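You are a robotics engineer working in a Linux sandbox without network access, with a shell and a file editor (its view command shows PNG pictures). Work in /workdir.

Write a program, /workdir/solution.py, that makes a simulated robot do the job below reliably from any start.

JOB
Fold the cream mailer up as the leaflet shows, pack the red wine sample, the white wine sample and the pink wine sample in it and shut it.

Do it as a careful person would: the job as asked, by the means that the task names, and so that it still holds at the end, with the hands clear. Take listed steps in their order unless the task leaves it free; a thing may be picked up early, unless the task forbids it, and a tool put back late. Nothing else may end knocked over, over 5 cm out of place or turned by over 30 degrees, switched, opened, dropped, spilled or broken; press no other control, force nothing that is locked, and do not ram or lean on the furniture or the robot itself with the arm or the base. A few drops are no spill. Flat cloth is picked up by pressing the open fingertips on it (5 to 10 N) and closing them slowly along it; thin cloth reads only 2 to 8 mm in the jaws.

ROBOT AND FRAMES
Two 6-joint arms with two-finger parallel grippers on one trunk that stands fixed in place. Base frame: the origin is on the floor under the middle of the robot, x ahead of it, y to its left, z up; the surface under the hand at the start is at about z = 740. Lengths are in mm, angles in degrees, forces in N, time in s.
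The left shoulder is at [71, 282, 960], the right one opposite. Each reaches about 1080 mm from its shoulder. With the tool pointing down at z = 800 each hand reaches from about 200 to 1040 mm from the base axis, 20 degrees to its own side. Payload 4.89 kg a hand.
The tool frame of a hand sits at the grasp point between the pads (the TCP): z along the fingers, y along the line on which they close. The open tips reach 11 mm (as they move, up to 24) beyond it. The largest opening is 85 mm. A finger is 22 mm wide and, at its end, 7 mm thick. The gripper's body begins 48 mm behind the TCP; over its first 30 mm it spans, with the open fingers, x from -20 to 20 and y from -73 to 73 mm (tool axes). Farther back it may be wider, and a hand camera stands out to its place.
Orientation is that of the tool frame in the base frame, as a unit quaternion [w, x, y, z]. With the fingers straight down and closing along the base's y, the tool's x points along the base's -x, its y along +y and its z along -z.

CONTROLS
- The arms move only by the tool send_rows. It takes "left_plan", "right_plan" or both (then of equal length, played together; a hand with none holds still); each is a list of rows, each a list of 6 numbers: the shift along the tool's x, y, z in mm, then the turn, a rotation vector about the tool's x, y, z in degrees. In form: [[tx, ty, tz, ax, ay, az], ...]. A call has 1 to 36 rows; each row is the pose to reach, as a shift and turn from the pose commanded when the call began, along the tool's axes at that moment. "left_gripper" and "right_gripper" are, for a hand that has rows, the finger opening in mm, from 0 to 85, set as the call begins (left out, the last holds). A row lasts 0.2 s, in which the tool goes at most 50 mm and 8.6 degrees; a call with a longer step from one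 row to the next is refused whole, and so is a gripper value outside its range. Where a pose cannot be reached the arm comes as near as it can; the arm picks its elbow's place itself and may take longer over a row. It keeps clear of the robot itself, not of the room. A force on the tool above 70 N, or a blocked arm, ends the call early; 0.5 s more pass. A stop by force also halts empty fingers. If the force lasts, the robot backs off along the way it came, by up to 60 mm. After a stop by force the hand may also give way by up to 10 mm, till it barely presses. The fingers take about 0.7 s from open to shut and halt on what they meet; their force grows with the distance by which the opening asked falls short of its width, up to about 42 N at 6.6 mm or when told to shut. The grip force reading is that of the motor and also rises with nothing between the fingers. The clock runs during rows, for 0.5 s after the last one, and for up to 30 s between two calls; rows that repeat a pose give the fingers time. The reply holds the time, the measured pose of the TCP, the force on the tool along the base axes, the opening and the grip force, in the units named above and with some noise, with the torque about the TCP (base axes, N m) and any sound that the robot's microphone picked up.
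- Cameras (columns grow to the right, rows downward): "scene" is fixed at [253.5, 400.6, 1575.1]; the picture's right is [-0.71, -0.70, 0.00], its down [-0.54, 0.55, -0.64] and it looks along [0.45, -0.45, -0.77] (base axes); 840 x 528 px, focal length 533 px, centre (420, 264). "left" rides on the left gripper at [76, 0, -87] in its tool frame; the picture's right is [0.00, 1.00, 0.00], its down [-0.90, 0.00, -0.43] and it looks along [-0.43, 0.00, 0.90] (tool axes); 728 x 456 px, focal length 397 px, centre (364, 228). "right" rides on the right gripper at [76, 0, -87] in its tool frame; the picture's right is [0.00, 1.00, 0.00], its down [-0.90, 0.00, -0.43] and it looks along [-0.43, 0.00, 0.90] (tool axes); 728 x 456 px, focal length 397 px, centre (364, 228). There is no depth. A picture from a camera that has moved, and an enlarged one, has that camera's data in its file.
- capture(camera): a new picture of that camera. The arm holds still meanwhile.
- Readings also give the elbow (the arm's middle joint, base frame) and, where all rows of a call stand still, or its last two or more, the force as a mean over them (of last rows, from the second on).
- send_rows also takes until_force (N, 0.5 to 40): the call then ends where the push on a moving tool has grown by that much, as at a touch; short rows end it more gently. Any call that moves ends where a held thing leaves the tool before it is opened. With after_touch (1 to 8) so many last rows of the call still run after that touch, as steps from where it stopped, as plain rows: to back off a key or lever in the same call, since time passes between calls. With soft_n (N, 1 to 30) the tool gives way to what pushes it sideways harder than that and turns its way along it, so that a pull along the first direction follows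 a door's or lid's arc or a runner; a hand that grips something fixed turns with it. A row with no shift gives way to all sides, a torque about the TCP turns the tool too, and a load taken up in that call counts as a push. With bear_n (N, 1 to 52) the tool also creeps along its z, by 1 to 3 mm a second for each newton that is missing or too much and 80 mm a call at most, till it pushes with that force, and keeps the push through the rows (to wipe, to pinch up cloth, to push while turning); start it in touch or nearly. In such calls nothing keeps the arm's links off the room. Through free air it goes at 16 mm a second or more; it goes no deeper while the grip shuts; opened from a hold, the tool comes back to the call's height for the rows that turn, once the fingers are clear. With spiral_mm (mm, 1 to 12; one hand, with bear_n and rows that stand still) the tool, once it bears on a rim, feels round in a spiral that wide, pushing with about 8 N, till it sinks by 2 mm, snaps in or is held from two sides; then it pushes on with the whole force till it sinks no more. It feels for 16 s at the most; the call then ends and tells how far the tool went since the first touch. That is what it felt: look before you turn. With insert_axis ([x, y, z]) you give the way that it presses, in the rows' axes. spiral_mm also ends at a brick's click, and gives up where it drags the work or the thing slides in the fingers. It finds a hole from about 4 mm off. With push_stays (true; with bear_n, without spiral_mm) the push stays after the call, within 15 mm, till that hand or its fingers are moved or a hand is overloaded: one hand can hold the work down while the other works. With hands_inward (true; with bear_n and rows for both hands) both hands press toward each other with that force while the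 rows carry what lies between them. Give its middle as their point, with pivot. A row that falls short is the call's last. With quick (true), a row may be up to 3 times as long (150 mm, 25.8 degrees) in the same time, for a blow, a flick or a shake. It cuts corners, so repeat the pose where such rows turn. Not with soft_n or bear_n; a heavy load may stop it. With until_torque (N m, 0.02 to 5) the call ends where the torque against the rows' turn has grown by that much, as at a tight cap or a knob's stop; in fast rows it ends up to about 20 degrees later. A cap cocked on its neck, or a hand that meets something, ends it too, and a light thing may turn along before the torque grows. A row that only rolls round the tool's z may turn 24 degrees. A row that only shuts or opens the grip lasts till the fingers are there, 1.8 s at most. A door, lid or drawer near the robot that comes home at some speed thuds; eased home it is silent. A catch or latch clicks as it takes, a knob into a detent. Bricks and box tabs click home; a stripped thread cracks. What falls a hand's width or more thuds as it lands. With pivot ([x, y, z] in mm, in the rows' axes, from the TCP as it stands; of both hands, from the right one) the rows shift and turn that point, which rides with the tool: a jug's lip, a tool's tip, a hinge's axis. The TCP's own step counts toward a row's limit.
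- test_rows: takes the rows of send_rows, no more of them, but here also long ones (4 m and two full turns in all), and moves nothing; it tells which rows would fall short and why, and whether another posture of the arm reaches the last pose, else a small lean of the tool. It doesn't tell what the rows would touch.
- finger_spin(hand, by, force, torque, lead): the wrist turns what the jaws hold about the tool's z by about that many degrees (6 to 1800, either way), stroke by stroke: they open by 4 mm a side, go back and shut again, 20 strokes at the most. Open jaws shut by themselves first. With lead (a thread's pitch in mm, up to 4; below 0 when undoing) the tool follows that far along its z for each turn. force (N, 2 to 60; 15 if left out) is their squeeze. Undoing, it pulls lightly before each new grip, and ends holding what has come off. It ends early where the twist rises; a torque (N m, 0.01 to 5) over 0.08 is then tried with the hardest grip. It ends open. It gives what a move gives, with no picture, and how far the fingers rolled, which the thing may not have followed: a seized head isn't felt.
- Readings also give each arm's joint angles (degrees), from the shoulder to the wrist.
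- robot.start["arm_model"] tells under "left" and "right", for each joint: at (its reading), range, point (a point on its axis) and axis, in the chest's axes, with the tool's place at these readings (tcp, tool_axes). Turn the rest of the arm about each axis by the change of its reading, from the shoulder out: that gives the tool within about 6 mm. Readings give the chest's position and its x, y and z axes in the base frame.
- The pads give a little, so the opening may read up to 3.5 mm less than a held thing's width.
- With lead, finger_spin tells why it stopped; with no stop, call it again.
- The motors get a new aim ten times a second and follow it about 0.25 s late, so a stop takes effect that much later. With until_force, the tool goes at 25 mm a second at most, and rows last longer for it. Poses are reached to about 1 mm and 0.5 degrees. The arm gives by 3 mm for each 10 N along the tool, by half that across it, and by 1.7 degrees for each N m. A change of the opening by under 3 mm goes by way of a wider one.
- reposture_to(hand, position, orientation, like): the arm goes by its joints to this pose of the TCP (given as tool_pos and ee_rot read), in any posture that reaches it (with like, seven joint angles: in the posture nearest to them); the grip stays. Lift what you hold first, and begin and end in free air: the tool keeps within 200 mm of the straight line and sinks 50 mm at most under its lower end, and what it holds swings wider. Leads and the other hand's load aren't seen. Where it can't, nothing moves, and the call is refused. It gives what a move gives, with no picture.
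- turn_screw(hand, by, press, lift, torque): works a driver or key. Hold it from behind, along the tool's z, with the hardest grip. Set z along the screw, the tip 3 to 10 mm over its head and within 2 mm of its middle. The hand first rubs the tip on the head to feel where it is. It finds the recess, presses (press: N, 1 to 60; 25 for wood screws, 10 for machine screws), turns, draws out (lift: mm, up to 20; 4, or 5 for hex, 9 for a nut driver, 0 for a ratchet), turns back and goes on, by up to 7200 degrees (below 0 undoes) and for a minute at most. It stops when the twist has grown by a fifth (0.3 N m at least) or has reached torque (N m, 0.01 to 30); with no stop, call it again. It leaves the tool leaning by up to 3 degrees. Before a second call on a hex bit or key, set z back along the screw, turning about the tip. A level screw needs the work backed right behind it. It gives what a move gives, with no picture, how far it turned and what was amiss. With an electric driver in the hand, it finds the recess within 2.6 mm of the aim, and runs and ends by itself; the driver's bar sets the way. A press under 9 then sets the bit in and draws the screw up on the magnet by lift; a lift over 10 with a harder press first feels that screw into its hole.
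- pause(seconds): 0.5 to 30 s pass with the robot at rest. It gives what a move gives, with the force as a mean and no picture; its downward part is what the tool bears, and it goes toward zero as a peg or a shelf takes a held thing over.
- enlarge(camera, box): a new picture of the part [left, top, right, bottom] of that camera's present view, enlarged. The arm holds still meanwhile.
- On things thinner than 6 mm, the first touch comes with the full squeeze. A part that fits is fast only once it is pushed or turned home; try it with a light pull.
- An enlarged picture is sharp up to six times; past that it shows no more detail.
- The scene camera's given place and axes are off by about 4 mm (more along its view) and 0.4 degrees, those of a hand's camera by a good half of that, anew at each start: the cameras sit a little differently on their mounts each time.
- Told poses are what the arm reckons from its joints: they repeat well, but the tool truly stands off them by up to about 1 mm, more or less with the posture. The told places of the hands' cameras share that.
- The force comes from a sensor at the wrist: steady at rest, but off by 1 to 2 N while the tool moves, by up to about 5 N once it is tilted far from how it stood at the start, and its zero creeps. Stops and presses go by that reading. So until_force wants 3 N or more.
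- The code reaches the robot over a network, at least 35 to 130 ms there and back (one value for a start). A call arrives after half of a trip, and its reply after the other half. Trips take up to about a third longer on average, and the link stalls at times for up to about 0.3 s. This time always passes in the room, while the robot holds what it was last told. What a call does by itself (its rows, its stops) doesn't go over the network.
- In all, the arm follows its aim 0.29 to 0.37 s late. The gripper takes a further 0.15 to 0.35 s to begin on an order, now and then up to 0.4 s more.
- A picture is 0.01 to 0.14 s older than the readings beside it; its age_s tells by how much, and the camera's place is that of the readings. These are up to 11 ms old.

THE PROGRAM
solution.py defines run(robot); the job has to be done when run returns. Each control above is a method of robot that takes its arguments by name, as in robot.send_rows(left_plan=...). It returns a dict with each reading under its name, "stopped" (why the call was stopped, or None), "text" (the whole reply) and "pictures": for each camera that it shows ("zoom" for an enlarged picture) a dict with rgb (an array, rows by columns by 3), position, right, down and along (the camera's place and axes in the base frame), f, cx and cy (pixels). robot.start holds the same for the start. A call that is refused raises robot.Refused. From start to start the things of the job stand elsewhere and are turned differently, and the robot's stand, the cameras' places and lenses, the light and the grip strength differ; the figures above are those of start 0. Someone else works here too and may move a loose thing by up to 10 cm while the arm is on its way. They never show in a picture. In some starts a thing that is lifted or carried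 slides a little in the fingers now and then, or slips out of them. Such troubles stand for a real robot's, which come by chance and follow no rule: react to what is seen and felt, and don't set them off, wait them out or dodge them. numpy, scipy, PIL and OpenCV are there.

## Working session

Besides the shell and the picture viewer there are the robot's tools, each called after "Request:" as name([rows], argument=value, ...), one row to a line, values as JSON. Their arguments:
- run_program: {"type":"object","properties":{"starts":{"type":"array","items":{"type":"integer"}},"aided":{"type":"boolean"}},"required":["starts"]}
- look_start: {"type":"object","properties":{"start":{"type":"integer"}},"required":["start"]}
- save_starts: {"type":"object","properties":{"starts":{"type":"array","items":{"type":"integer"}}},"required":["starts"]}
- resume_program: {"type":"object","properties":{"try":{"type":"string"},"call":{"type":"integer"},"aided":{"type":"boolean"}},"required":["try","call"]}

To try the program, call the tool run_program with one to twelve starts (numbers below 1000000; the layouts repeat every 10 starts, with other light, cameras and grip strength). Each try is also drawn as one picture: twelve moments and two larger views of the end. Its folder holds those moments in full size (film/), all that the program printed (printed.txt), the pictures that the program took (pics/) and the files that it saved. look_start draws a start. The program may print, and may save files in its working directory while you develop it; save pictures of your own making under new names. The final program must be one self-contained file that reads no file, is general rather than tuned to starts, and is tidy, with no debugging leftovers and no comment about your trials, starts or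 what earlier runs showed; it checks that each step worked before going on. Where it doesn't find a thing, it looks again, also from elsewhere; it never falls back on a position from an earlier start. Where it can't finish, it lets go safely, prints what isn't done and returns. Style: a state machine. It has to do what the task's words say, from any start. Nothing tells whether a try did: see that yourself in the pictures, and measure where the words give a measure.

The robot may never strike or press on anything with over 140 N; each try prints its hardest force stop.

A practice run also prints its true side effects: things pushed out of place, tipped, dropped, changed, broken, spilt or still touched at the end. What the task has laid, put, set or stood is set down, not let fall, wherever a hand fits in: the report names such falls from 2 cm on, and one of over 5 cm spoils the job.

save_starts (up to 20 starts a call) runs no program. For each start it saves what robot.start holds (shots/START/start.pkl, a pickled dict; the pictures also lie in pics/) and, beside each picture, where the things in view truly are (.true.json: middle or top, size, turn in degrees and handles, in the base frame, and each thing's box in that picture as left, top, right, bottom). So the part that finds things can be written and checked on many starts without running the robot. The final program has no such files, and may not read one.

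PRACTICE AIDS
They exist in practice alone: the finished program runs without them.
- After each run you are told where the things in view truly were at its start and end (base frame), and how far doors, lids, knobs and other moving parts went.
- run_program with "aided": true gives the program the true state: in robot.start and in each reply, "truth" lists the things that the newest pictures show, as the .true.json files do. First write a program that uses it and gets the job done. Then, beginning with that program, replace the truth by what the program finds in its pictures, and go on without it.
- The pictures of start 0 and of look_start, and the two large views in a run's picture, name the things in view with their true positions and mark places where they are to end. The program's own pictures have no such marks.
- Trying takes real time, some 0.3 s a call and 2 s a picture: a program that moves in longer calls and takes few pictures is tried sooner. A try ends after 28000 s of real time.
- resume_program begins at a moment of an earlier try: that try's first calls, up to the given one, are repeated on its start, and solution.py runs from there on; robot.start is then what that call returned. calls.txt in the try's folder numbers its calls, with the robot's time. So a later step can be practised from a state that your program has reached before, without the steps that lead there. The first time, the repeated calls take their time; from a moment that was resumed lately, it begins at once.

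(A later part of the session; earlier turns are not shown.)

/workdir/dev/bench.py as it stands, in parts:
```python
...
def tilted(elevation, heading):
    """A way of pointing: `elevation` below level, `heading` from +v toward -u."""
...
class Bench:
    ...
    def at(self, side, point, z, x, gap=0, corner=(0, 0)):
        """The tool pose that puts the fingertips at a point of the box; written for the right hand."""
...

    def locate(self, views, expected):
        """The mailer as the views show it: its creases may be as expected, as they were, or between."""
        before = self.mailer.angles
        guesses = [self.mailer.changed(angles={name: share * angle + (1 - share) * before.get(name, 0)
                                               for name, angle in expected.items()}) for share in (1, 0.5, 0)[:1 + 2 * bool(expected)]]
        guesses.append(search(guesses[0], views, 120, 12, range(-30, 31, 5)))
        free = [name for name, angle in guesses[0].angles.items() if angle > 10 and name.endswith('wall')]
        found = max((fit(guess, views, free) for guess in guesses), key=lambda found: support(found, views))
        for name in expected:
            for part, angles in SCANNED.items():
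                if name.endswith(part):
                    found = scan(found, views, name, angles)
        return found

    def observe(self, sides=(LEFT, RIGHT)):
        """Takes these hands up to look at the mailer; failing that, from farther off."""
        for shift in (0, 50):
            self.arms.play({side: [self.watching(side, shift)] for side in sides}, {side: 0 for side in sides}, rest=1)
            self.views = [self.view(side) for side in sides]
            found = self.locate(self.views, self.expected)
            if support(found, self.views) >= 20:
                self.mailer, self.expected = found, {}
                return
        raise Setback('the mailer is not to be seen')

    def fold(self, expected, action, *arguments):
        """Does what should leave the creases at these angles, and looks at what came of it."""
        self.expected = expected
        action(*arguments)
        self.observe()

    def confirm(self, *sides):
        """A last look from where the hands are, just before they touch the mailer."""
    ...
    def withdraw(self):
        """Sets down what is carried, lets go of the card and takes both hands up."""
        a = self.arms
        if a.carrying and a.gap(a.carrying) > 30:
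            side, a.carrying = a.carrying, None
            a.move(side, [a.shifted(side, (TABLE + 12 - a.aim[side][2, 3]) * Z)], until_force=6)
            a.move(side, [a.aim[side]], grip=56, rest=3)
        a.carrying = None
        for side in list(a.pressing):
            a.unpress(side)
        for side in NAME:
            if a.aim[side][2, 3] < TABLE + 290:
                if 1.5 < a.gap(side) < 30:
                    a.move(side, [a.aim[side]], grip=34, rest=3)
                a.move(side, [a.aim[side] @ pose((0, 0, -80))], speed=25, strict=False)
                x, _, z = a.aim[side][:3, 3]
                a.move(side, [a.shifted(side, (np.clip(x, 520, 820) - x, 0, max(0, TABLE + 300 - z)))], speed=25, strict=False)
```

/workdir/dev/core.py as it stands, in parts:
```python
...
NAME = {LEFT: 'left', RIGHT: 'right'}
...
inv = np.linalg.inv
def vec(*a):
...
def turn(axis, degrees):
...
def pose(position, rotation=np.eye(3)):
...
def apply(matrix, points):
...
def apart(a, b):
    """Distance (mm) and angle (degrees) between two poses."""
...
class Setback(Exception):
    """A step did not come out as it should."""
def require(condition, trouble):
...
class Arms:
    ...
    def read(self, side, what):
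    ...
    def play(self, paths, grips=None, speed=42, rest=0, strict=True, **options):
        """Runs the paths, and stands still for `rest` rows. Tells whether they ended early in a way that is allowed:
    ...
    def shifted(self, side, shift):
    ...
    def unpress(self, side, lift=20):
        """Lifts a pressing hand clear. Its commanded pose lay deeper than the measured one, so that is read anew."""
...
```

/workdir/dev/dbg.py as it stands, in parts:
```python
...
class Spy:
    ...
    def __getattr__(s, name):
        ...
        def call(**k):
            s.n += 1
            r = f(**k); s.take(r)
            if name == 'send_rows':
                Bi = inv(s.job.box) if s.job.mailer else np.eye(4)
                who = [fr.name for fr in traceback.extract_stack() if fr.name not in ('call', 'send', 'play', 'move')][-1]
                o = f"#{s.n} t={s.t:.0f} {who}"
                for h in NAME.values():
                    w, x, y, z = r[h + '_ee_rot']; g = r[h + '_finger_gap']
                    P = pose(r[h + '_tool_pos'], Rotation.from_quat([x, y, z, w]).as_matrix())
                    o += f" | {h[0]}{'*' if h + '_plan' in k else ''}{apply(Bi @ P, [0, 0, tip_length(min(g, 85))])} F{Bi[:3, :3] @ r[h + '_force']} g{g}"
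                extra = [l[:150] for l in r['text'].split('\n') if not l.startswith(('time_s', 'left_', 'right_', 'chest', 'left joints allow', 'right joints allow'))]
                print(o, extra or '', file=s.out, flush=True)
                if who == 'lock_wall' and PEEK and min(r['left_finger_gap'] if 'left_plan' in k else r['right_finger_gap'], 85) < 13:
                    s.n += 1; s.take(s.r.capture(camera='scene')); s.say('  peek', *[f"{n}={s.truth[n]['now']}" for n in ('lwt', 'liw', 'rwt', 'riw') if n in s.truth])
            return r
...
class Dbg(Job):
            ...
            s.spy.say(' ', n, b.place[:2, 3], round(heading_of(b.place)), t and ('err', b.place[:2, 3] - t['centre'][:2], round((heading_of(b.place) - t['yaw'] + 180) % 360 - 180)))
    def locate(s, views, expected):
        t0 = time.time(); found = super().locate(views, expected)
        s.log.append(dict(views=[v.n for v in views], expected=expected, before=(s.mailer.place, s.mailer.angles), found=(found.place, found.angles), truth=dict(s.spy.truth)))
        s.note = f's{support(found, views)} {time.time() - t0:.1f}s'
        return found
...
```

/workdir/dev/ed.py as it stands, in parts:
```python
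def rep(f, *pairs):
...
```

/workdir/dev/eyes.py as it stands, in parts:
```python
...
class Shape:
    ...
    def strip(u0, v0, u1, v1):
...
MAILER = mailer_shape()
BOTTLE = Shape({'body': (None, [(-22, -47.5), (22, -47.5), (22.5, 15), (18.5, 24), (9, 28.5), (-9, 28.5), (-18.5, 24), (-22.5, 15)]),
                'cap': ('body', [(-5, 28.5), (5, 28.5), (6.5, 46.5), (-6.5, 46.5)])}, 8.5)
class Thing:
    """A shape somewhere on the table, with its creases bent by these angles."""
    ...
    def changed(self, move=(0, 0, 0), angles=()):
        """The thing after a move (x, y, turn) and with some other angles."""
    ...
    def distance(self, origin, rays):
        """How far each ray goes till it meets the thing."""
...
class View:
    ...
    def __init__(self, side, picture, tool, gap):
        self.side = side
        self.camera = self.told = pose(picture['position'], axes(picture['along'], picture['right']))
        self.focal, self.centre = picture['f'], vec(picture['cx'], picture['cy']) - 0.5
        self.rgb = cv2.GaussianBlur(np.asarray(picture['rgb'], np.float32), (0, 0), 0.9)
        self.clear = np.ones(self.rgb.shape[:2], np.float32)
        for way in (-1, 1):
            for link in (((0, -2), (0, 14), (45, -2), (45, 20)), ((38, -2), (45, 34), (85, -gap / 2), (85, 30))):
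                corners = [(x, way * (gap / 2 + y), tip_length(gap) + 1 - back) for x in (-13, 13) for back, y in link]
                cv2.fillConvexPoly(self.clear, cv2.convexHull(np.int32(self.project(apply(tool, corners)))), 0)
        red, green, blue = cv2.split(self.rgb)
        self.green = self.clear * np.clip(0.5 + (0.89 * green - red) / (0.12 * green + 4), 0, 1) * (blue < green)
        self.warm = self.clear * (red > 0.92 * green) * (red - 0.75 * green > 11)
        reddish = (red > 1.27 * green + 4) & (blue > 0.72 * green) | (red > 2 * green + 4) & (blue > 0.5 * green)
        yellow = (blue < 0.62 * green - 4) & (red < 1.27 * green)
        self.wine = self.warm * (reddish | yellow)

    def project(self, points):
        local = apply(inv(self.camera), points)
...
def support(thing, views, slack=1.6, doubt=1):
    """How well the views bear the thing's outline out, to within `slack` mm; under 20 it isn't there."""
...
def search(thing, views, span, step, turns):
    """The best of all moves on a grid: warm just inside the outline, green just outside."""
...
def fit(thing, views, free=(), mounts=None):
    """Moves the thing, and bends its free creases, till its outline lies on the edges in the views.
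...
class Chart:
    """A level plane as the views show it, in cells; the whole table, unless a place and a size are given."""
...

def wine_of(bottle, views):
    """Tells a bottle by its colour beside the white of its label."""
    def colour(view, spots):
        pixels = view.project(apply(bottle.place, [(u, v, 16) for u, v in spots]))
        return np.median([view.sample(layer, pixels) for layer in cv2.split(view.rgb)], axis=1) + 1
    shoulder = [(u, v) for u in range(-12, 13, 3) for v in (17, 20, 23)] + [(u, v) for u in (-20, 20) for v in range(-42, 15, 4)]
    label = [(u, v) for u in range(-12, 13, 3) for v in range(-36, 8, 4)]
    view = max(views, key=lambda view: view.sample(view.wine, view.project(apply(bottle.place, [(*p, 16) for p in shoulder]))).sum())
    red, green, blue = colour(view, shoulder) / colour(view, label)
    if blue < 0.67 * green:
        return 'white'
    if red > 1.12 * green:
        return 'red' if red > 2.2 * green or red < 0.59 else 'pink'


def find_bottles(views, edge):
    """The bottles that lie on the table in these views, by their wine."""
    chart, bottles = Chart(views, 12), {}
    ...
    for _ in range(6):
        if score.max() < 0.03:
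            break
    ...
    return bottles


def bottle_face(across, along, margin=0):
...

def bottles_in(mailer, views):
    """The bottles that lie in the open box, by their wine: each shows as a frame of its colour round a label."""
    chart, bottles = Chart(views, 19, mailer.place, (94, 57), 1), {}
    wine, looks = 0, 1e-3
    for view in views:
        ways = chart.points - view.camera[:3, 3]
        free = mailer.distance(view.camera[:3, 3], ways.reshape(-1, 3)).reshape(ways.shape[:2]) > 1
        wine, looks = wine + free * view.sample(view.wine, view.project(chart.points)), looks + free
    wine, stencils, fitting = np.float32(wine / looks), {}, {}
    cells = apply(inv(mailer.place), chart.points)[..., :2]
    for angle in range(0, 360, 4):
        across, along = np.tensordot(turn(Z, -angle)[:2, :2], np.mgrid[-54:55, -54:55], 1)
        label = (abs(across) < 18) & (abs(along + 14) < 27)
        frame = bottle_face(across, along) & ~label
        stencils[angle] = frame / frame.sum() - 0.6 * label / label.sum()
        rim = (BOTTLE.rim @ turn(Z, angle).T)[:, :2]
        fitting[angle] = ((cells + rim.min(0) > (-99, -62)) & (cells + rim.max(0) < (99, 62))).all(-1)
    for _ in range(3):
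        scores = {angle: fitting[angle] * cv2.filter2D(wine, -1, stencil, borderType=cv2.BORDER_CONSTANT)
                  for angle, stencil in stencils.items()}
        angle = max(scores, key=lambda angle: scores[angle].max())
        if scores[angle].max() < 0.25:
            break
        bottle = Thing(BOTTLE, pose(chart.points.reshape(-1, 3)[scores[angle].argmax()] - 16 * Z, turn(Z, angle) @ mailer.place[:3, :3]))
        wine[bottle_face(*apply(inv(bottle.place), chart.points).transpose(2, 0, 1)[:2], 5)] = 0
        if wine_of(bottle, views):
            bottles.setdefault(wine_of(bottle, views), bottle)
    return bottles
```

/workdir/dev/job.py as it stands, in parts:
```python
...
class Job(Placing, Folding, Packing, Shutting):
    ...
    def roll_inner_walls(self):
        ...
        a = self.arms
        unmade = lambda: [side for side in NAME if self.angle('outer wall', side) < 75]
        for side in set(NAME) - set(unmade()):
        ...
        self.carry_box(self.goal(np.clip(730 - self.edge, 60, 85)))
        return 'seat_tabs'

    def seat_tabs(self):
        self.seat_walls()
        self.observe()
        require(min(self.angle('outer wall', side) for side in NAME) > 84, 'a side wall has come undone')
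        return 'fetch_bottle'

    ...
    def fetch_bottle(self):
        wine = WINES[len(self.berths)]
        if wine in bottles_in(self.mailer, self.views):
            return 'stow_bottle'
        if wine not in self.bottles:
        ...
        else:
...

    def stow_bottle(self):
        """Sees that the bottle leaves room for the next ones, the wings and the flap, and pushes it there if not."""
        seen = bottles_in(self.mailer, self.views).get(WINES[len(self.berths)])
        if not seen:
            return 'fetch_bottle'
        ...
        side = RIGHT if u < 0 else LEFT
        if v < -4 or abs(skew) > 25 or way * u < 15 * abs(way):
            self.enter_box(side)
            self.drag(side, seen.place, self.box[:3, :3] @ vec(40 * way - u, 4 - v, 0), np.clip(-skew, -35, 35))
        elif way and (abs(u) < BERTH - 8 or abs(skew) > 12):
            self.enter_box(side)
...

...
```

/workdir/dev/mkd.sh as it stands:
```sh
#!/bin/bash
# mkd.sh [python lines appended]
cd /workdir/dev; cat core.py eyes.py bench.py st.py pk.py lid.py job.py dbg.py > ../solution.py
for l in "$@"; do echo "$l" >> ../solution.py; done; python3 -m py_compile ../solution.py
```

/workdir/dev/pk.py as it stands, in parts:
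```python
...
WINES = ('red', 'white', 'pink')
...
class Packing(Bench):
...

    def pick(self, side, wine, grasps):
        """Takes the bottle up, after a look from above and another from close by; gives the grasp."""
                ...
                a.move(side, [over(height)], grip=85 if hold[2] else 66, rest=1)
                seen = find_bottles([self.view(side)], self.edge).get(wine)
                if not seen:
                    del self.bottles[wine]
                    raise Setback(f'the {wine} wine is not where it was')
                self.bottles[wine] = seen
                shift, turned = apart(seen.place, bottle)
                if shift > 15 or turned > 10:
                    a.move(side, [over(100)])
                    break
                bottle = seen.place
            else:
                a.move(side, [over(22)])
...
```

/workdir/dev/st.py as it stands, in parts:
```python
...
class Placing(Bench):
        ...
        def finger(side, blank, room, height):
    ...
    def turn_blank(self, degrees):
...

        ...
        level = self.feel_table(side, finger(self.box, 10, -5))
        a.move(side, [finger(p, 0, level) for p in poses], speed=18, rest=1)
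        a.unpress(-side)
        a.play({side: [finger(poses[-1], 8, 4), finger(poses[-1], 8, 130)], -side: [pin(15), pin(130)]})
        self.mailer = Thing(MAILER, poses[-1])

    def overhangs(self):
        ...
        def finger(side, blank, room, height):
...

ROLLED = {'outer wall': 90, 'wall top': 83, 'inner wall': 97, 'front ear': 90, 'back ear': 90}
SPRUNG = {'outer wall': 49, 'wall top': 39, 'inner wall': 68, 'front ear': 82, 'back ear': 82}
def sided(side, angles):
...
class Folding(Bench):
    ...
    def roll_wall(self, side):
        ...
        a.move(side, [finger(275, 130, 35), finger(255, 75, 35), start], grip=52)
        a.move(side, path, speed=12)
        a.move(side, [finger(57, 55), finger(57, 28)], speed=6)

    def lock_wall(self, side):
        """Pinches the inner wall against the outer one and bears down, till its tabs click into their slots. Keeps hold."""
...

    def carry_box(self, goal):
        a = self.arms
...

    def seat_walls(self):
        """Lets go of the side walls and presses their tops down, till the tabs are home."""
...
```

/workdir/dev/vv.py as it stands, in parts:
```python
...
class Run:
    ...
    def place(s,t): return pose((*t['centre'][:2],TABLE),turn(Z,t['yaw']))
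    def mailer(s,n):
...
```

View /workdir/pics/m.png

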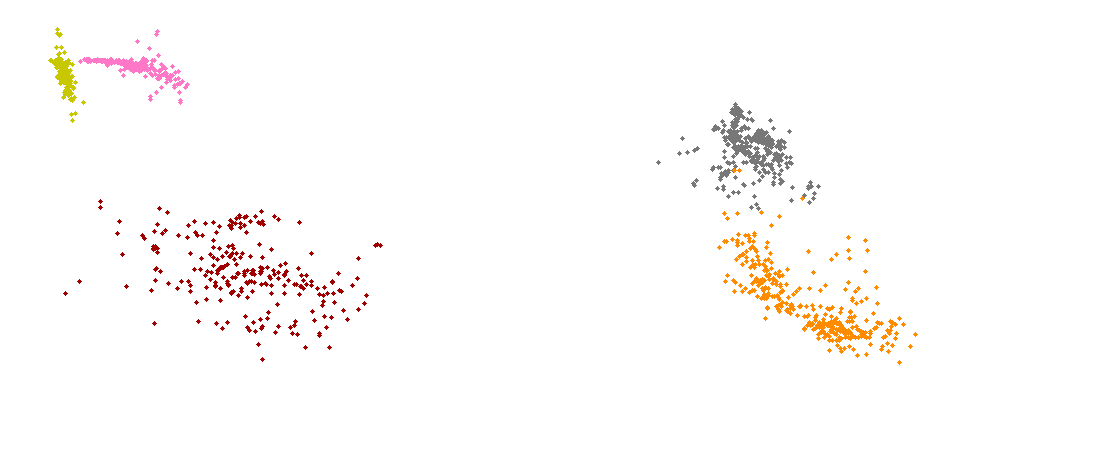

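```bash
cd /workdir/dev; mkdir -p old/v48; cp core.py eyes.py bench.py st.py pk.py lid.py job.py old/v48/; python3 - <<'E'
from ed import rep
import re
s=open('eyes.py').read()
a=s.index('def wine_of'); b=s.index('def find_bottles')
s=s[:a]+'''def wine_of(bottle, views):
    """Tells a bottle by its colour against the white of the label close by, which lies in the same light."""
    def sample(view, layer, spots):
        return view.sample(layer, view.project(apply(bottle.place, np.c_[spots, np.full(len(spots), 16)])))
    glass = [(u, v) for u in range(-12, 13, 3) for v in (17, 20, 23)] + [(u, v) for u in (-20, 20) for v in range(-42, 15, 4)]
    label = [np.clip(glass, (-u, -36 + v), (u, 6 - v)) for u, v in ((9, 2), (13, 0), (11, 5))]
    view = max(views, key=lambda view: sample(view, view.wine, glass).sum())
    red, green, blue = (np.median((1 + sample(view, layer, glass)) / (1 + np.max([sample(view, layer, spots) for spots in label], axis=0)))
                        for layer in cv2.split(view.rgb))
    if green < red < 0.62:
        return 'red'
    if blue < 0.72 * green:
        return 'white'
    return 'pink' if red > 1.1 * green else None


'''+s[b:]
a=s.index('def bottles_in')
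s=s[:a]+'''def bottles_in(mailer, views):
    """The bottles that lie in the open box, by their wine: each shows as a frame of its colour round a label, with a gold cap."""
    chart, bottles = Chart(views, 19, mailer.place, (94, 57), 1), {}
    seen, looks = 0, 1e-3
    for view in views:
        ways = chart.points - view.camera[:3, 3]
        free = mailer.distance(view.camera[:3, 3], ways.reshape(-1, 3)).reshape(ways.shape[:2]) > 1
        seen, looks = seen + free * [view.sample(layer, view.project(chart.points)) for layer in (view.wine, view.gold)], looks + free
    (wine, gold), stencils, weights = np.float32(seen / looks), {}, {}
    match = lambda layer, stencil: cv2.filter2D(layer, -1, stencil, borderType=cv2.BORDER_CONSTANT)
    cells = apply(inv(mailer.place), chart.points)[..., :2]
    for angle in range(0, 360, 4):
        across, along = np.tensordot(turn(Z, -angle)[:2, :2], np.mgrid[-54:55, -54:55], 1)
        label, cap = (abs(across) < 18) & (abs(along + 14) < 27), (abs(across) < 6) & (abs(along - 40) < 7)
        frame = bottle_face(across, along) & ~label
        stencils[angle] = frame / frame.sum() - 0.6 * label / label.sum()
        rim = (BOTTLE.rim @ turn(Z, angle).T)[:, :2]
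        fitting = ((cells + rim.min(0) > (-99, -60)) & (cells + rim.max(0) < (99, 60))).all(-1)
        weights[angle] = fitting * (1 + match(gold, cap / cap.sum()))
    for _ in range(3):
        scores = {angle: weights[angle] * match(wine, stencil) for angle, stencil in stencils.items()}
        angle = max(scores, key=lambda angle: scores[angle].max())
        if scores[angle].max() < 0.28:
            break
        bottle = Thing(BOTTLE, pose(chart.points.reshape(-1, 3)[scores[angle].argmax()] - 16 * Z, turn(Z, angle) @ mailer.place[:3, :3]))
        wine[bottle_face(*apply(inv(bottle.place), chart.points).transpose(2, 0, 1)[:2], 5)] = 0
        if wine_of(bottle, views):
            bottles.setdefault(wine_of(bottle, views), bottle)
    return bottles
'''
open('eyes.py','w').write(s)
rep('eyes.py','''        self.wine = self.warm * (reddish | yellow)
''','''        self.wine = self.warm * (reddish | yellow)
        self.gold = self.warm * (blue < 0.48 * red) * (blue < 0.58 * green)
''')
s=open('st.py').read()
a=s.index('    def lock_wall'); b=s.index('    def carry_box'); c=s.index('    def seat_walls')
s=s[:a]+'''    def astride_wall(self, side, u, up, gap, lean):
        """Like `inner_finger`, with the hand leaning toward the front, so that its palm comes near the wall's top."""
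        return self.at(side, vec(u, 0.85 * lean, up), tilted(90 - lean, 0), -Y, gap, (0, gap / 2))

    def lock_wall(self, side):
        """Pinches the inner wall against the outer one and bears on their top with the palm, till the tabs click home. Keeps hold."""
        a = self.arms
        pinch = lambda height: self.astride_wall(side, 94.5, height, 10, 35)
        clicks = a.clicks
        for _ in range(3):
            for gap, u, up, lean in ((44, 60, 21, 0), (36, 68, 20, 10), (28, 75, 24, 25), (18, 84, 28, 35)):
                a.move(side, [self.astride_wall(side, u, up, gap, lean)], grip=gap, rest=2)
                require(a.read(side, 'force')[2] < 25, f'the {NAME[side]} inner wall is caught on something')
            a.move(side, [pinch(28)], grip=0, rest=2)
            if a.gap(side) < 13:
                a.move(side, [pinch(28)], grip=8, rest=2)
                a.move(side, [pinch(-3)], speed=3, rest=2)
                a.move(side, [pinch(14)], speed=4)
            if a.clicks > clicks:
                a.move(side, [pinch(14)], grip=0, rest=2)
                self.mailer, self.expected = self.mailer.changed(angles={**sided(side, ROLLED), 'front wall': 85, 'back wall': 85}), {}
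                return
        raise Setback(f'the {NAME[side]} inner wall does not click into its slots')

    def grasp_wall(self, side):
        a = self.arms
        over = lambda height: self.astride_wall(side, 85, height, 30, 0)
        a.move(side, [over(150)], grip=30, rest=1)
        self.confirm(-side)
        a.move(side, [over(80)])
        require(not a.move(side, [over(10)], until_force=8), 'the fingers met something beside the wall')
        a.move(side, [a.aim[side]], grip=0)
        require(6 < a.gap(side) < 13, f'the {NAME[side]} wall is not in the fingers')

    def carry_box(self, goal):
        """Takes the box by its side walls to the goal, sets it down and lets go."""
        a = self.arms
        move = goal @ inv(self.box)
        a.play({s: [a.shifted(s, 5 * Z), pose(5 * Z) @ move @ a.aim[s], move @ a.aim[s]] for s in NAME}, speed=20, rest=1)
        self.mailer = Thing(MAILER, goal, self.mailer.angles)
        a.play({s: [a.aim[s]] for s in NAME}, {s: 30 for s in NAME}, rest=3)
        a.play({s: [a.shifted(s, 90 * Z), self.astride_wall(s, 85, 150, 30, 0)] for s in NAME})
'''
open('st.py','w').write(s)
rep('st.py',"'wall top': 83, 'inner wall': 97","'wall top': 91, 'inner wall': 89",
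"""        a.move(side, path, speed=12)
        a.move(side, [finger(57, 55), finger(57, 28)], speed=6)
""","""        require(not a.move(side, path + [finger(57, 55), finger(57, 28)], speed=12, until_force=20),
                f'the {NAME[side]} inner wall is caught on something')
""",
"""        a.move(side, [finger(p, 0, level) for p in poses], speed=18, rest=1)
        a.unpress(-side)
        a.play({side: [finger(poses[-1], 8, 4), finger(poses[-1], 8, 130)], -side: [pin(15), pin(130)]})
        self.mailer = Thing(MAILER, poses[-1])
""","""        a.move(side, [finger(p, 0, level) for p in poses], speed=18, until_force=25)
        reached = min(poses, key=lambda p: apart(finger(p, 0, level), a.aim[side])[0])
        a.unpress(-side)
        a.play({side: [finger(reached, 8, 4), finger(reached, 8, 130)], -side: [pin(15), pin(130)]})
        self.mailer = Thing(MAILER, reached)
""")
rep('job.py',"""        return 'seat_tabs'

    def seat_tabs(self):
        self.seat_walls()
        self.observe()
        require(min(self.angle('outer wall', side) for side in NAME) > 84, 'a side wall has come undone')
""","""        self.observe()
        require(not unmade(), 'a side wall has come undone')
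""","side) < 75]","side) < 80]")
rep('bench.py',"grip=34, rest=3","grip=70, rest=3")
E
python3 eb.py "box pick ov" 036_start11 036_start12 036_start14 036_start17 036_start18 045_start21 045_start22 045_start24 045_start26 045_start27 045_start28 048_start30 048_start31 048_start32 048_start33 048_start35 048_start39 > /tmp/eb.txt; cat > ebs.py <<'E'
import re,numpy as np
L=open('/tmp/eb.txt').read().strip().split('\n')
for k in('box','pick','ov'):
    S=[l for l in L if f' {k} ' in l]; E=np.array([[abs(float(x)) for x in m] for l in S for m in re.findall(r'\[\s*(\S+?)\s+(\S+?)\s*\](-?\d+)',l)])
    print(k,len(S),len(E),np.percentile(E,[50,95,100],axis=0).round(1).tolist())
    for l in S:
        if 'MISS' in l or 'EXTRA' in l or any(abs(float(a))>6 or abs(float(b))>6 or abs(int(c))>8 for a,b,c in re.findall(r'\[\s*(\S+?)\s+(\S+?)\s*\](-?\d+)',l)): print('  ',l[:130])
E
python3 ebs.py | head -70
```

```text
box 174 241 [[1.2, 0.9, 2.0], [2.6, 3.0, 5.0], [3.7, 4.5, 6.0]]
   036/14 box 318 0.5s  MISS red MISS white MISS pink
   036/14 box 321 0.5s  MISS red MISS white MISS pink
   036/14 box 335 0.6s  MISS red MISS white MISS pink
   036/14 box 338 0.5s  MISS red MISS white MISS pink
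   036/14 box 352 0.5s  MISS red MISS white MISS pink
   036/14 box 355 0.5s  MISS red MISS white MISS pink
   036/14 box 369 0.5s  MISS red MISS white MISS pink
   036/14 box 372 0.5s  MISS red MISS white MISS pink
   036/14 box 386 0.5s  MISS red MISS white MISS pink
   036/14 box 389 0.5s  MISS red MISS white MISS pink
   036/14 box 403 0.5s  MISS red MISS white MISS pink
   036/18 box 367 0.5s  MISS red MISS white MISS pink
   045/21 box 337 0.5s  MISS red MISS white MISS pink
   045/21 box 340 0.5s  MISS red MISS white MISS pink
   045/21 box 354 0.5s  MISS red MISS white MISS pink
   045/21 box 357 0.5s  MISS red MISS white MISS pink
   045/21 box 371 0.5s  MISS red MISS white MISS pink
   045/21 box 374 0.5s  MISS red MISS white MISS pink
   045/21 box 388 0.5s  MISS red MISS white MISS pink
   045/22 box 375 0.5s  MISS red MISS white MISS pink
   045/22 box 378 0.7s  MISS red MISS white MISS pink
   045/22 box 392 0.5s  MISS red MISS white MISS pink
   045/24 box 338 0.5s  MISS red MISS white MISS pink
   045/24 box 341 0.5s  MISS red MISS white MISS pink
   045/24 box 355 0.5s  MISS red MISS white MISS pink
   045/26 box 306 0.6s  MISS red MISS white MISS pink
   045/26 box 309 0.5s  MISS red MISS white MISS pink
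   045/26 box 323 0.5s  MISS red MISS white MISS pink
   045/27 box 367 0.5s  MISS red MISS white MISS pink
   045/27 box 370 0.6s  MISS red MISS white MISS pink
   045/27 box 384 0.7s  MISS red MISS white MISS pink
   045/28 box 328 0.5s  MISS red MISS white MISS pink
   045/28 box 331 0.5s  MISS red MISS white MISS pink
   045/28 box 345 0.5s  MISS red MISS white MISS pink
   048/33 box 310 0.5s  MISS red MISS white MISS pink
   048/35 box 387 0.4s  MISS red MISS white MISS pink
pick 150 176 [[1.1, 1.2, 0.0], [5.1, 3.5, 1.0], [18.4, 4.9, 179.0]]
   036/11 pick 13 0.9s red[-2.9  2. ]-1 s32 white[-1.6  0.5]-0 s31 EXTRA white
   036/11 pick 196 0.9s red[-1.4  1.2]-0 s39 white[-2.6  0.4]-2 s32 EXTRA white
   036/11 pick 225 0.9s white[-2.7  0.8]-0 s29 red[-0.5  1.7]-1 s37 EXTRA white
   036/11 pick 254 0.9s white[-1.7  0.7]-0 s30 red[-3.3  2.2]-1 s33 EXTRA white
   036/11 pick 283 0.9s white[-2.1  0.6]-1 s30 red[-3.7  1.3]-0 s31 EXTRA white
   036/11 pick 312 0.9s white[-2.  1.]-0 s30 red[-3.2  1.7]-0 s33 EXTRA white
   036/11 pick 341 0.9s white[-1.8  0.9]-0 s32 red[-4.1  1.5]-1 s32 EXTRA white
   036/12 pick 27 1.8s red[-1.3 -2.3]0 s32 white[-0.2 -0.6]2 s33 EXTRA white
   036/14 pick 27 0.9s red[3.  4.9]0 s28 white[-2.  -0.2]-1 s20 EXTRA white
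   036/14 pick 196 0.9s white[-1.5  1. ]0 s25 red[5.4 2. ]-0 s29 EXTRA white
   036/18 pick 27 1.0s white[0.8 0.8]-1 s41 red[-0.2  1.3]1 s25 EXTRA red
   045/21 pick 13 0.9s red[1.  1.3]-1 s33 white[0.3 0.5]0 s31 EXTRA white
   045/22 pick 27 1.0s red[-0.9 -2. ]-0 s32 white[-0.2 -0.8]1 s35 EXTRA white
   045/22 pick 29 0.7s  MISS red
   045/22 pick 47 1.1s white[-0.  -0.9]1 s34 red[-0.1 -0.1]-0 s38 EXTRA white
   045/22 pick 252 1.1s white[-0.9  1. ]0 s18 red[0.3 0.8]-0 s39 EXTRA white
   045/24 pick 27 1.3s red[4.4 2.8]1 s29 white[-1.1 -1.7]-1 s20 EXTRA white
   045/24 pick 215 1.0s white[-0.7 -1.1]0 s29 red[ 4.9 -1.6]-0 s31 EXTRA white
   045/26 pick 183 1.1s red[-1.  -0.4]0 s30 white[ 0.8 -1. ]-1 s19 EXTRA white
   045/27 pick 186 1.3s red[-0.5 -1.5]0 s39 white[ 0.3 -1. ]-0 s23 EXTRA white
   045/27 pick 210 1.2s red[-0.8 -1.3]0 s38 white[18.4  2.9]-179 s23 EXTRA white
   045/27 pick 234 0.9s red[-0.3 -0.1]0 s39 white[ 0.5 -1.4]-1 s22 EXTRA white
   045/28 pick 27 0.9s white[0.5 0.7]-0 s41 red[-0.7  1.1]1 s29 EXTRA red
   048/30 pick 190 0.9s red[ 0.8 -3.9]0 s31 white[ 0.6 -0.6]1 s23 EXTRA white
   048/31 pick 13 0.9s red[-2.7 -3.3]-1 s29 white[-2.7 -4.3]0 s23 EXTRA white
   048/31 pick 15 1.0s red[ 6.2 -3.2]-0 s16
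   048/31 pick 34 1.0s red[-0.  -3.2]-0 s22 white[-3.2 -4.4]0 s23 EXTRA white
   048/32 pick 27 0.9s red[-0.9 -1.1]-0 s40 white[-0.   0.3]1 s36 EXTRA white
   048/32 pick 210 0.9s red[-1.1  1.2]-0 s36 white[0.4 0.5]-0 s21 EXTRA white
ov 34 102 [[1.0, 1.1, 0.0], [3.1, 3.8, 1.0], [5.1, 5.6, 2.0]]
```

```bash
cd /workdir/dev; python3 - <<'E'
from ed import rep
rep('bench.py',"def locate(self, views, expected):","def locate(self, views, expected, turned):",
"guesses.append(search(guesses[0], views, 120, 12, range(-30, 31, 5)))","guesses.append(search(guesses[0], views, 120, 12, range(-turned, turned + 1, 5)))",
'''failing that, from farther off."""
        for shift in (0, 50):''','''failing that, from farther off and however it is turned."""
        for shift, turned in ((0, 30), (50, 180)):''',
"self.locate(self.views, self.expected)","self.locate(self.views, self.expected, turned)")
rep('dbg.py',"def locate(s, views, expected):","def locate(s, views, expected, turned):","super().locate(views, expected)","super().locate(views, expected, turned)")
rep('pk.py',"""                seen = find_bottles([self.view(side)], self.edge).get(wine)
                if not seen:
                    del self.bottles[wine]
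                    raise Setback(f'the {wine} wine is not where it was')
                self.bottles[wine] = seen
                shift, turned = apart(seen.place, bottle)
                if shift > 15 or turned > 10:
                    a.move(side, [over(100)])
                    break
                bottle = seen.place
""","""                seen = self.sight(side, wine)
                shift, turned = apart(seen, bottle)
                if shift > 15 or turned > 10:
                    a.move(side, [over(100)])
                    break
                bottle = seen
""","""    def pick(self""","""    def sight(self, side, wine):
        \"\"\"Where the hand's camera shows the bottle. A faint outline will do where it lay before.\"\"\"
        views, before = [self.view(side)], self.bottles.pop(wine)
        seen = find_bottles(views, self.edge).get(wine) or fit(before, views)
        require(support(seen, views) >= 10, f'the {wine} wine is not where it was')
        self.bottles[wine] = seen
        return seen.place

    def pick(self""")
rep('job.py',"""        seen = bottles_in(self.mailer, self.views).get(WINES[len(self.berths)])
""","""        wine = WINES[len(self.berths)]
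        seen = bottles_in(self.mailer, self.views).get(wine)
""","""        if v < -4 or abs(skew) > 25 or way * u < 15 * abs(way):
""","""        self.visits[wine] += 1
        patient = self.visits[wine] < 6
        if patient and (v < -4 or abs(skew) > 25 or way * u < 15 * abs(way)):
""","elif way and (abs(u)","elif patient and way and (abs(u)")
E
sed -i "s/who == 'lock_wall' and PEEK/who == 'lock_wall' and PEEK/" dbg.py; grep -n "locate" ev.py mock.py; ./mk.sh core.py eyes.py bench.py st.py pk.py lid.py job.py; for l in 0 2 5; do python3 mock.py $l s 2>&1 | tail -8 | cut -c1-200; done
```

```text
ev.py:7:    B.mailer=Thing(MAILER,pl,A); V=[R.view(n) for n in l['views']]; t0=time.time(); E={n:x for n,x in l['expected'].items() if x>5}; f=B.locate(V,E); b=T['base']
mock.py:84:    def locate(s,views,expected): return s.mailer.changed(angles=expected)
    seen = find_bottles(views, self.edge).get(wine) or fit(before, views)
                                                       ~~~^^^^^^^^^^^^^^^
  File "/workdir/solution.py", line 408, in fit
    trace = Trace(view, varied(change))
  File "/workdir/solution.py", line 314, in __init__
    pixels = view.project(self.points)
             ^^^^^^^^^^^^
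AttributeError: 'NoneType' object has no attribute 'project'
    seen = find_bottles(views, self.edge).get(wine) or fit(before, views)
                                                       ~~~^^^^^^^^^^^^^^^
  File "/workdir/solution.py", line 408, in fit
    trace = Trace(view, varied(change))
  File "/workdir/solution.py", line 314, in __init__
    pixels = view.project(self.points)
             ^^^^^^^^^^^^
AttributeError: 'NoneType' object has no attribute 'project'
    self.observe()
    ~~~~~~~~~~~~^^
  File "/workdir/dev/mock.py", line 83, in observe
    r.future={**s.mailer.angles,**s.expected}; super().observe(sides); r.future=None
                                               ~~~~~~~~~~~~~~~^^^^^^^
  File "/workdir/solution.py", line 593, in observe
    found = self.locate(self.views, self.expected, turned)
TypeError: J.locate() takes 3 positional arguments but 4 were given
```

```bash
cd /workdir/dev; sed -n 72,110p mock.py | cut -c1-220
```

```text
place=lambda t:S.pose((t['centre'][0]+FAR*(k!=5),t['centre'][1],740),S.turn(S.Z,t['yaw']))
class J(S.Job):
    def view(s,side): return None
    def confirm(s,*a): pass
    def slid(s,*a): return 0
    def survey(s):
        s.overview(); s.mailer=S.Thing(S.MAILER,place(T['cream mailer'])); s.edge=(654 if k==5 else 606)+FAR
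        s.bottles={w:S.Thing(S.BOTTLE,place(T[w+' wine sample'])) for w in('red','white','pink')}
        P=S.Chart([]).points; s.room=P,(P[...,0]>s.edge+64)&(P[...,0]<1000)&(P[...,1]>-440)&(P[...,1]<590)
        return 'make_room'
    def observe(s,sides=(-1,1)):
        r.future={**s.mailer.angles,**s.expected}; super().observe(sides); r.future=None
    def locate(s,views,expected): return s.mailer.changed(angles=expected)
    inside={}
    def lay(s,side,end,lean,way):
        super().lay(side,end,lean,way); s.inside[S.WINES[len(s.berths)]]=S.Thing(S.BOTTLE,s.box@S.pose((63*way,4,3)))
r=Mock(sys.argv[2:3]==['v']); job=r.job=J(r)
S.bottles_in=lambda *a:job.inside; S.scan=lambda t,v,n,A:t.changed(angles={n:90}); S.support=lambda *a:100; S.find_bottles=lambda *a:dict(job.bottles)
for n in 'make_room place_blank move_aside turn_blank shove raise_back_wall fold_wings shut_lid'.split():
    def wrap(n=n,f=getattr(J,n)):
        def g(s,*a):
            out=f(s,*a)
            if n in('move_aside','turn_blank','shove'): print(n,a[0] if n!='shove' else '',s.bottles[a[0]].place[:2,3] if n=='move_aside' else '','lane',s.lane)
            return out
        return g
    setattr(J,n,wrap())
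if sys.argv[2:3]==['s']: J.raise_front_wall=lambda s:None
job.run(); print('layout',k,'lane',job.lane,'time',round(r.t),'calls',r.n)
import pickle; pickle.dump(r.log,open(f'/tmp/mock{k}.pkl','wb'))
pickle.dump(FOOT,open('/tmp/foot.pkl','wb'))
```

```bash
cd /workdir/dev; sed -i 's/def locate(s,views,expected): return/def sight(s,side,w): return s.bottles[w].place\n    def locate(s,views,expected,turned): return/' mock.py; sed -i 's/B.locate(V,E)/B.locate(V,E,30)/' ev.py; for l in 0 2 5; do python3 mock.py $l 2>&1 | tail -12 | cut -c1-160; done; ./mkd.sh "$(cat r175.txt)" "STOP_AT = 'stow_bottle'"
```

```text
move_aside red [688. 348.] lane -20
move_aside pink [ 808. -400.] lane -20
  #31 t=50 feel_table left 6rows D=797 q5=90 q6=4 dq=0 gg=214 aa=241 tab=-7 arm=111 q3=25 bot=119  <<<<
  #32 t=51 feel_table right 6rows D=612 q5=90 q6=21 dq=0 gg=214 aa=241 tab=-7 arm=111 q3=83 bot=67  <<<<
  #118 t=249 lock_wall left 13rows D=468 q5=77 q6=19 dq=0 gg=88 aa=104 tab=-3 arm=90 q3=111 bot=192  <<<<
  #131 t=277 lock_wall right 13rows D=446 q5=79 q6=16 dq=0 gg=72 aa=106 tab=-3 arm=90 q3=115 bot=248  <<<<
  #152 t=306 lay left 3rows D=628 q5=84 q6=28 dq=1 gg=174 aa=112 tab=10 arm=123 q3=80 bot=285 l-riw@0=9 <<<<
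  #173 t=335 lay left 3rows D=596 q5=85 q6=25 dq=1 gg=212 aa=164 tab=10 arm=123 q3=87 bot=337 l-liw@0=9 <<<<
  #219 t=418 back_box right 3rows D=736 q5=37 q6=27 dq=1 gg=98 aa=148 tab=23 arm=75 q3=54 r-bw@2=2 <<<<
  #227 t=437 back_box right 3rows D=736 q5=37 q6=27 dq=1 gg=136 aa=165 tab=23 arm=75 q3=54 r-bw@2=2 <<<<
The mailer is folded, packed and shut.
layout 0 lane -20 time 456 calls 235
  #30 t=47 turn_blank left+right 3rows D=805 q5=71 q6=29 dq=2 gg=125 aa=157 tab=4 arm=115 q3=65 bot=44  <<<<
  #32 t=51 feel_table left 6rows D=690 q5=90 q6=15 dq=0 gg=124 aa=154 tab=-7 arm=111 q3=65 bot=37  <<<<
  #35 t=55 turn_blank left+right 4rows D=816 q5=71 q6=29 dq=10 gg=121 aa=146 tab=10 arm=128 q3=37 bot=108  <<<<
turn_blank -25.0  lane 50
  #126 t=263 lock_wall left 13rows D=430 q5=81 q6=13 dq=0 gg=88 aa=104 tab=-3 arm=90 q3=117 bot=300  <<<<
  #139 t=290 lock_wall right 13rows D=487 q5=75 q6=22 dq=0 gg=72 aa=106 tab=-3 arm=90 q3=107 bot=269  <<<<
  #160 t=320 lay left 3rows D=600 q5=85 q6=23 dq=1 gg=174 aa=110 tab=10 arm=123 q3=86 bot=294 l-riw@0=9 <<<<
  #181 t=350 lay left 3rows D=557 q5=86 q6=19 dq=1 gg=212 aa=164 tab=10 arm=123 q3=94 bot=348 l-liw@0=9 <<<<
  #227 t=433 back_box right 3rows D=748 q5=34 q6=19 dq=2 gg=98 aa=148 tab=23 arm=75 q3=50 r-bw@2=2 <<<<
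  #235 t=452 back_box right 3rows D=748 q5=34 q6=19 dq=2 gg=136 aa=167 tab=23 arm=75 q3=50 r-bw@2=2 <<<<
The mailer is folded, packed and shut.
layout 2 lane 50 time 472 calls 243
  #167 t=324 pick left 3rows D=815 q5=77 q6=19 dq=4 gg=572 aa=452 tab=35 arm=121 q3=9  <<<<
  #168 t=325 pick left 1rows D=815 q5=77 q6=19 dq=1 gg=585 aa=452 tab=29 arm=115 q3=8  <<<<
  #169 t=326 pick left 1rows D=816 q5=77 q6=19 dq=3 gg=593 aa=452 tab=7 arm=93 q3=5  <<<<
  #170 t=326 pick left 1rows D=816 q5=77 q6=19 dq=0 gg=597 aa=452 tab=2 arm=92 q3=5  <<<<
  #171 t=327 pick left 2rows D=816 q5=77 q6=19 dq=2 gg=589 aa=452 tab=13 arm=103 q3=8  <<<<
  #172 t=329 move_aside left 7rows D=784 q5=79 q6=16 dq=25 gg=526 aa=450 tab=12 arm=97 q3=78  <<<<
move_aside white [924. 328.] lane -10
  #191 t=356 lay left 3rows D=638 q5=85 q6=22 dq=1 gg=212 aa=162 tab=10 arm=123 q3=78 bot=366 l-liw@0=9 <<<<
  #237 t=439 back_box right 3rows D=776 q5=37 q6=26 dq=2 gg=98 aa=148 tab=23 arm=75 q3=40 r-bw@2=2 <<<<
  #245 t=458 back_box right 3rows D=776 q5=37 q6=26 dq=2 gg=136 aa=167 tab=23 arm=75 q3=40 r-bw@2=2 <<<<
The mailer is folded, packed and shut.
layout 5 lane -10 time 478 calls 253
```

Request:
resume_program(try="048_start31", call=175, aided=true)

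```text
start 31: the program ran to its end; ended at 456 s after 89 calls; force stops 0; side effects: none; picture: runs/050_start31/film.png
truly, at the start (base frame, mm): cream mailer middle [736.0, -152.0, 741.0], turned -91.0 degrees; red wine sample middle [775.0, 181.0, 748.0], turned 91.0 degrees; cream mailer inside top [740.0, -152.0, 743.0], turned -91.0 degrees; white wine sample middle [949.0, 209.0, 748.0], turned -85.0 degrees; pink wine sample middle [802.0, -473.0, 748.0], turned -7.0 degrees; cream mailer right inner wall middle [732.0, -359.0, 741.0], turned to 0.0 degrees (shut 90.0, open 0.0); cream mailer right wall top middle [733.0, -324.0, 741.0], turned to 0.0 degrees (shut 90.0, open 0.0); cream mailer right front ear middle [644.0, -276.0, 741.0], turned to -0.0 degrees (shut 90.0, open 0.0); cream mailer right outer wall middle [733.0, -288.0, 741.0], turned to -0.0 degrees (shut 90.0, open 0.0); cream mailer left inner wall middle [739.0, 55.0, 741.0], turned to 0.0 degrees (shut 90.0, open 0.0); cream mailer right back ear middle [823.0, -279.0, 741.0], turned to 0.0 degrees (shut 90.0, open 0.0); cream mailer left wall top middle [738.0, 20.0, 741.0], turned to 0.0 degrees (shut 90.0, open 0.0); cream mailer front wall middle [645.0, -150.0, 741.0], turned to 0.0 degrees (shut 90.0, open 0.0); cream mailer left front ear middle [648.0, -24.0, 741.0], turned to -0.0 degrees (shut 90.0, open 0.0); cream mailer left outer wall middle [738.0, -16.0, 741.0], turned to -0.0 degrees (shut 90.0, open 0.0); cream mailer back wall middle [827.0, -153.0, 741.0], turned to -0.0 degrees (shut 90.0, open 0.0)
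truly, at the end (base frame, mm): cream mailer middle [693.0, -50.0, 741.0], turned -87.0 degrees; red wine sample middle [704.0, -116.0, 751.0], turned 94.0 degrees; cream mailer inside top [697.0, -50.0, 743.0], turned -87.0 degrees; white wine sample middle [949.0, 209.0, 748.0], turned -85.0 degrees; pink wine sample middle [802.0, -473.0, 748.0], turned -7.0 degrees; cream mailer left lid wing middle [752.0, 69.0, 864.0], turned to 0.0 degrees (shut 90.0, open 0.0); cream mailer right lid wing middle [762.0, -163.0, 864.0], turned to 0.8 degrees (shut 90.0, open 0.0); cream mailer tuck flap middle [761.0, -47.0, 949.0], turned to -0.0 degrees (shut 90.0, open 0.0); cream mailer left wall top middle [688.0, 50.0, 807.0], turned to 89.7 degrees (shut 90.0, open 0.0); cream mailer right wall top middle [697.0, -150.0, 806.0], turned to 92.4 degrees (shut 90.0, open 0.0); cream mailer lid middle [757.0, -47.0, 863.0], turned to -0.1 degrees (shut 90.0, open 0.0); cream mailer left outer wall middle [688.0, 53.0, 774.0], turned to 89.6 degrees (shut 90.0, open 0.0); cream mailer left inner wall middle [688.0, 46.0, 775.0], turned to 89.7 degrees (shut 90.0, open 0.0); cream mailer right outer wall middle [697.0, -154.0, 774.0], turned to 89.6 degrees (shut 90.0, open 0.0); cream mailer right inner wall middle [697.0, -147.0, 774.0], turned to 86.9 degrees (shut 90.0, open 0.0); cream mailer left back ear middle [722.0, 51.0, 774.0], turned to 89.5 degrees (shut 90.0, open 0.0)
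truly, parts that move: cream mailer right inner wall turns from 90 (shut) to 0 (open) degrees: 0 at the start, 0 to 108.2 on the way, 86.9 at the end; cream mailer right wall top turns from 90 (shut) to 0 (open) degrees: 0 at the start, 0 to 99.2 on the way, 92.4 at the end; cream mailer right front ear turns from 90 (shut) to 0 (open) degrees: -0 at the start, -0 to 96.6 on the way, 89.5 at the end; cream mailer right outer wall turns from 90 (shut) to 0 (open) degrees: -0 at the start, -0 to 90.4 on the way, 89.6 at the end; cream mailer left inner wall turns from 90 (shut) to 0 (open) degrees: 0 at the start, 0 to 111 on the way, 89.7 at the end; cream mailer right back ear turns from 90 (shut) to 0 (open) degrees: 0 at the start, 0 to 91.8 on the way, 89.5 at the end; cream mailer left wall top turns from 90 (shut) to 0 (open) degrees: 0 at the start, 0 to 90.9 on the way, 89.7 at the end; cream mailer front wall turns from 90 (shut) to 0 (open) degrees: 0 at the start, 0 to 92.3 on the way, 91 at the end
```

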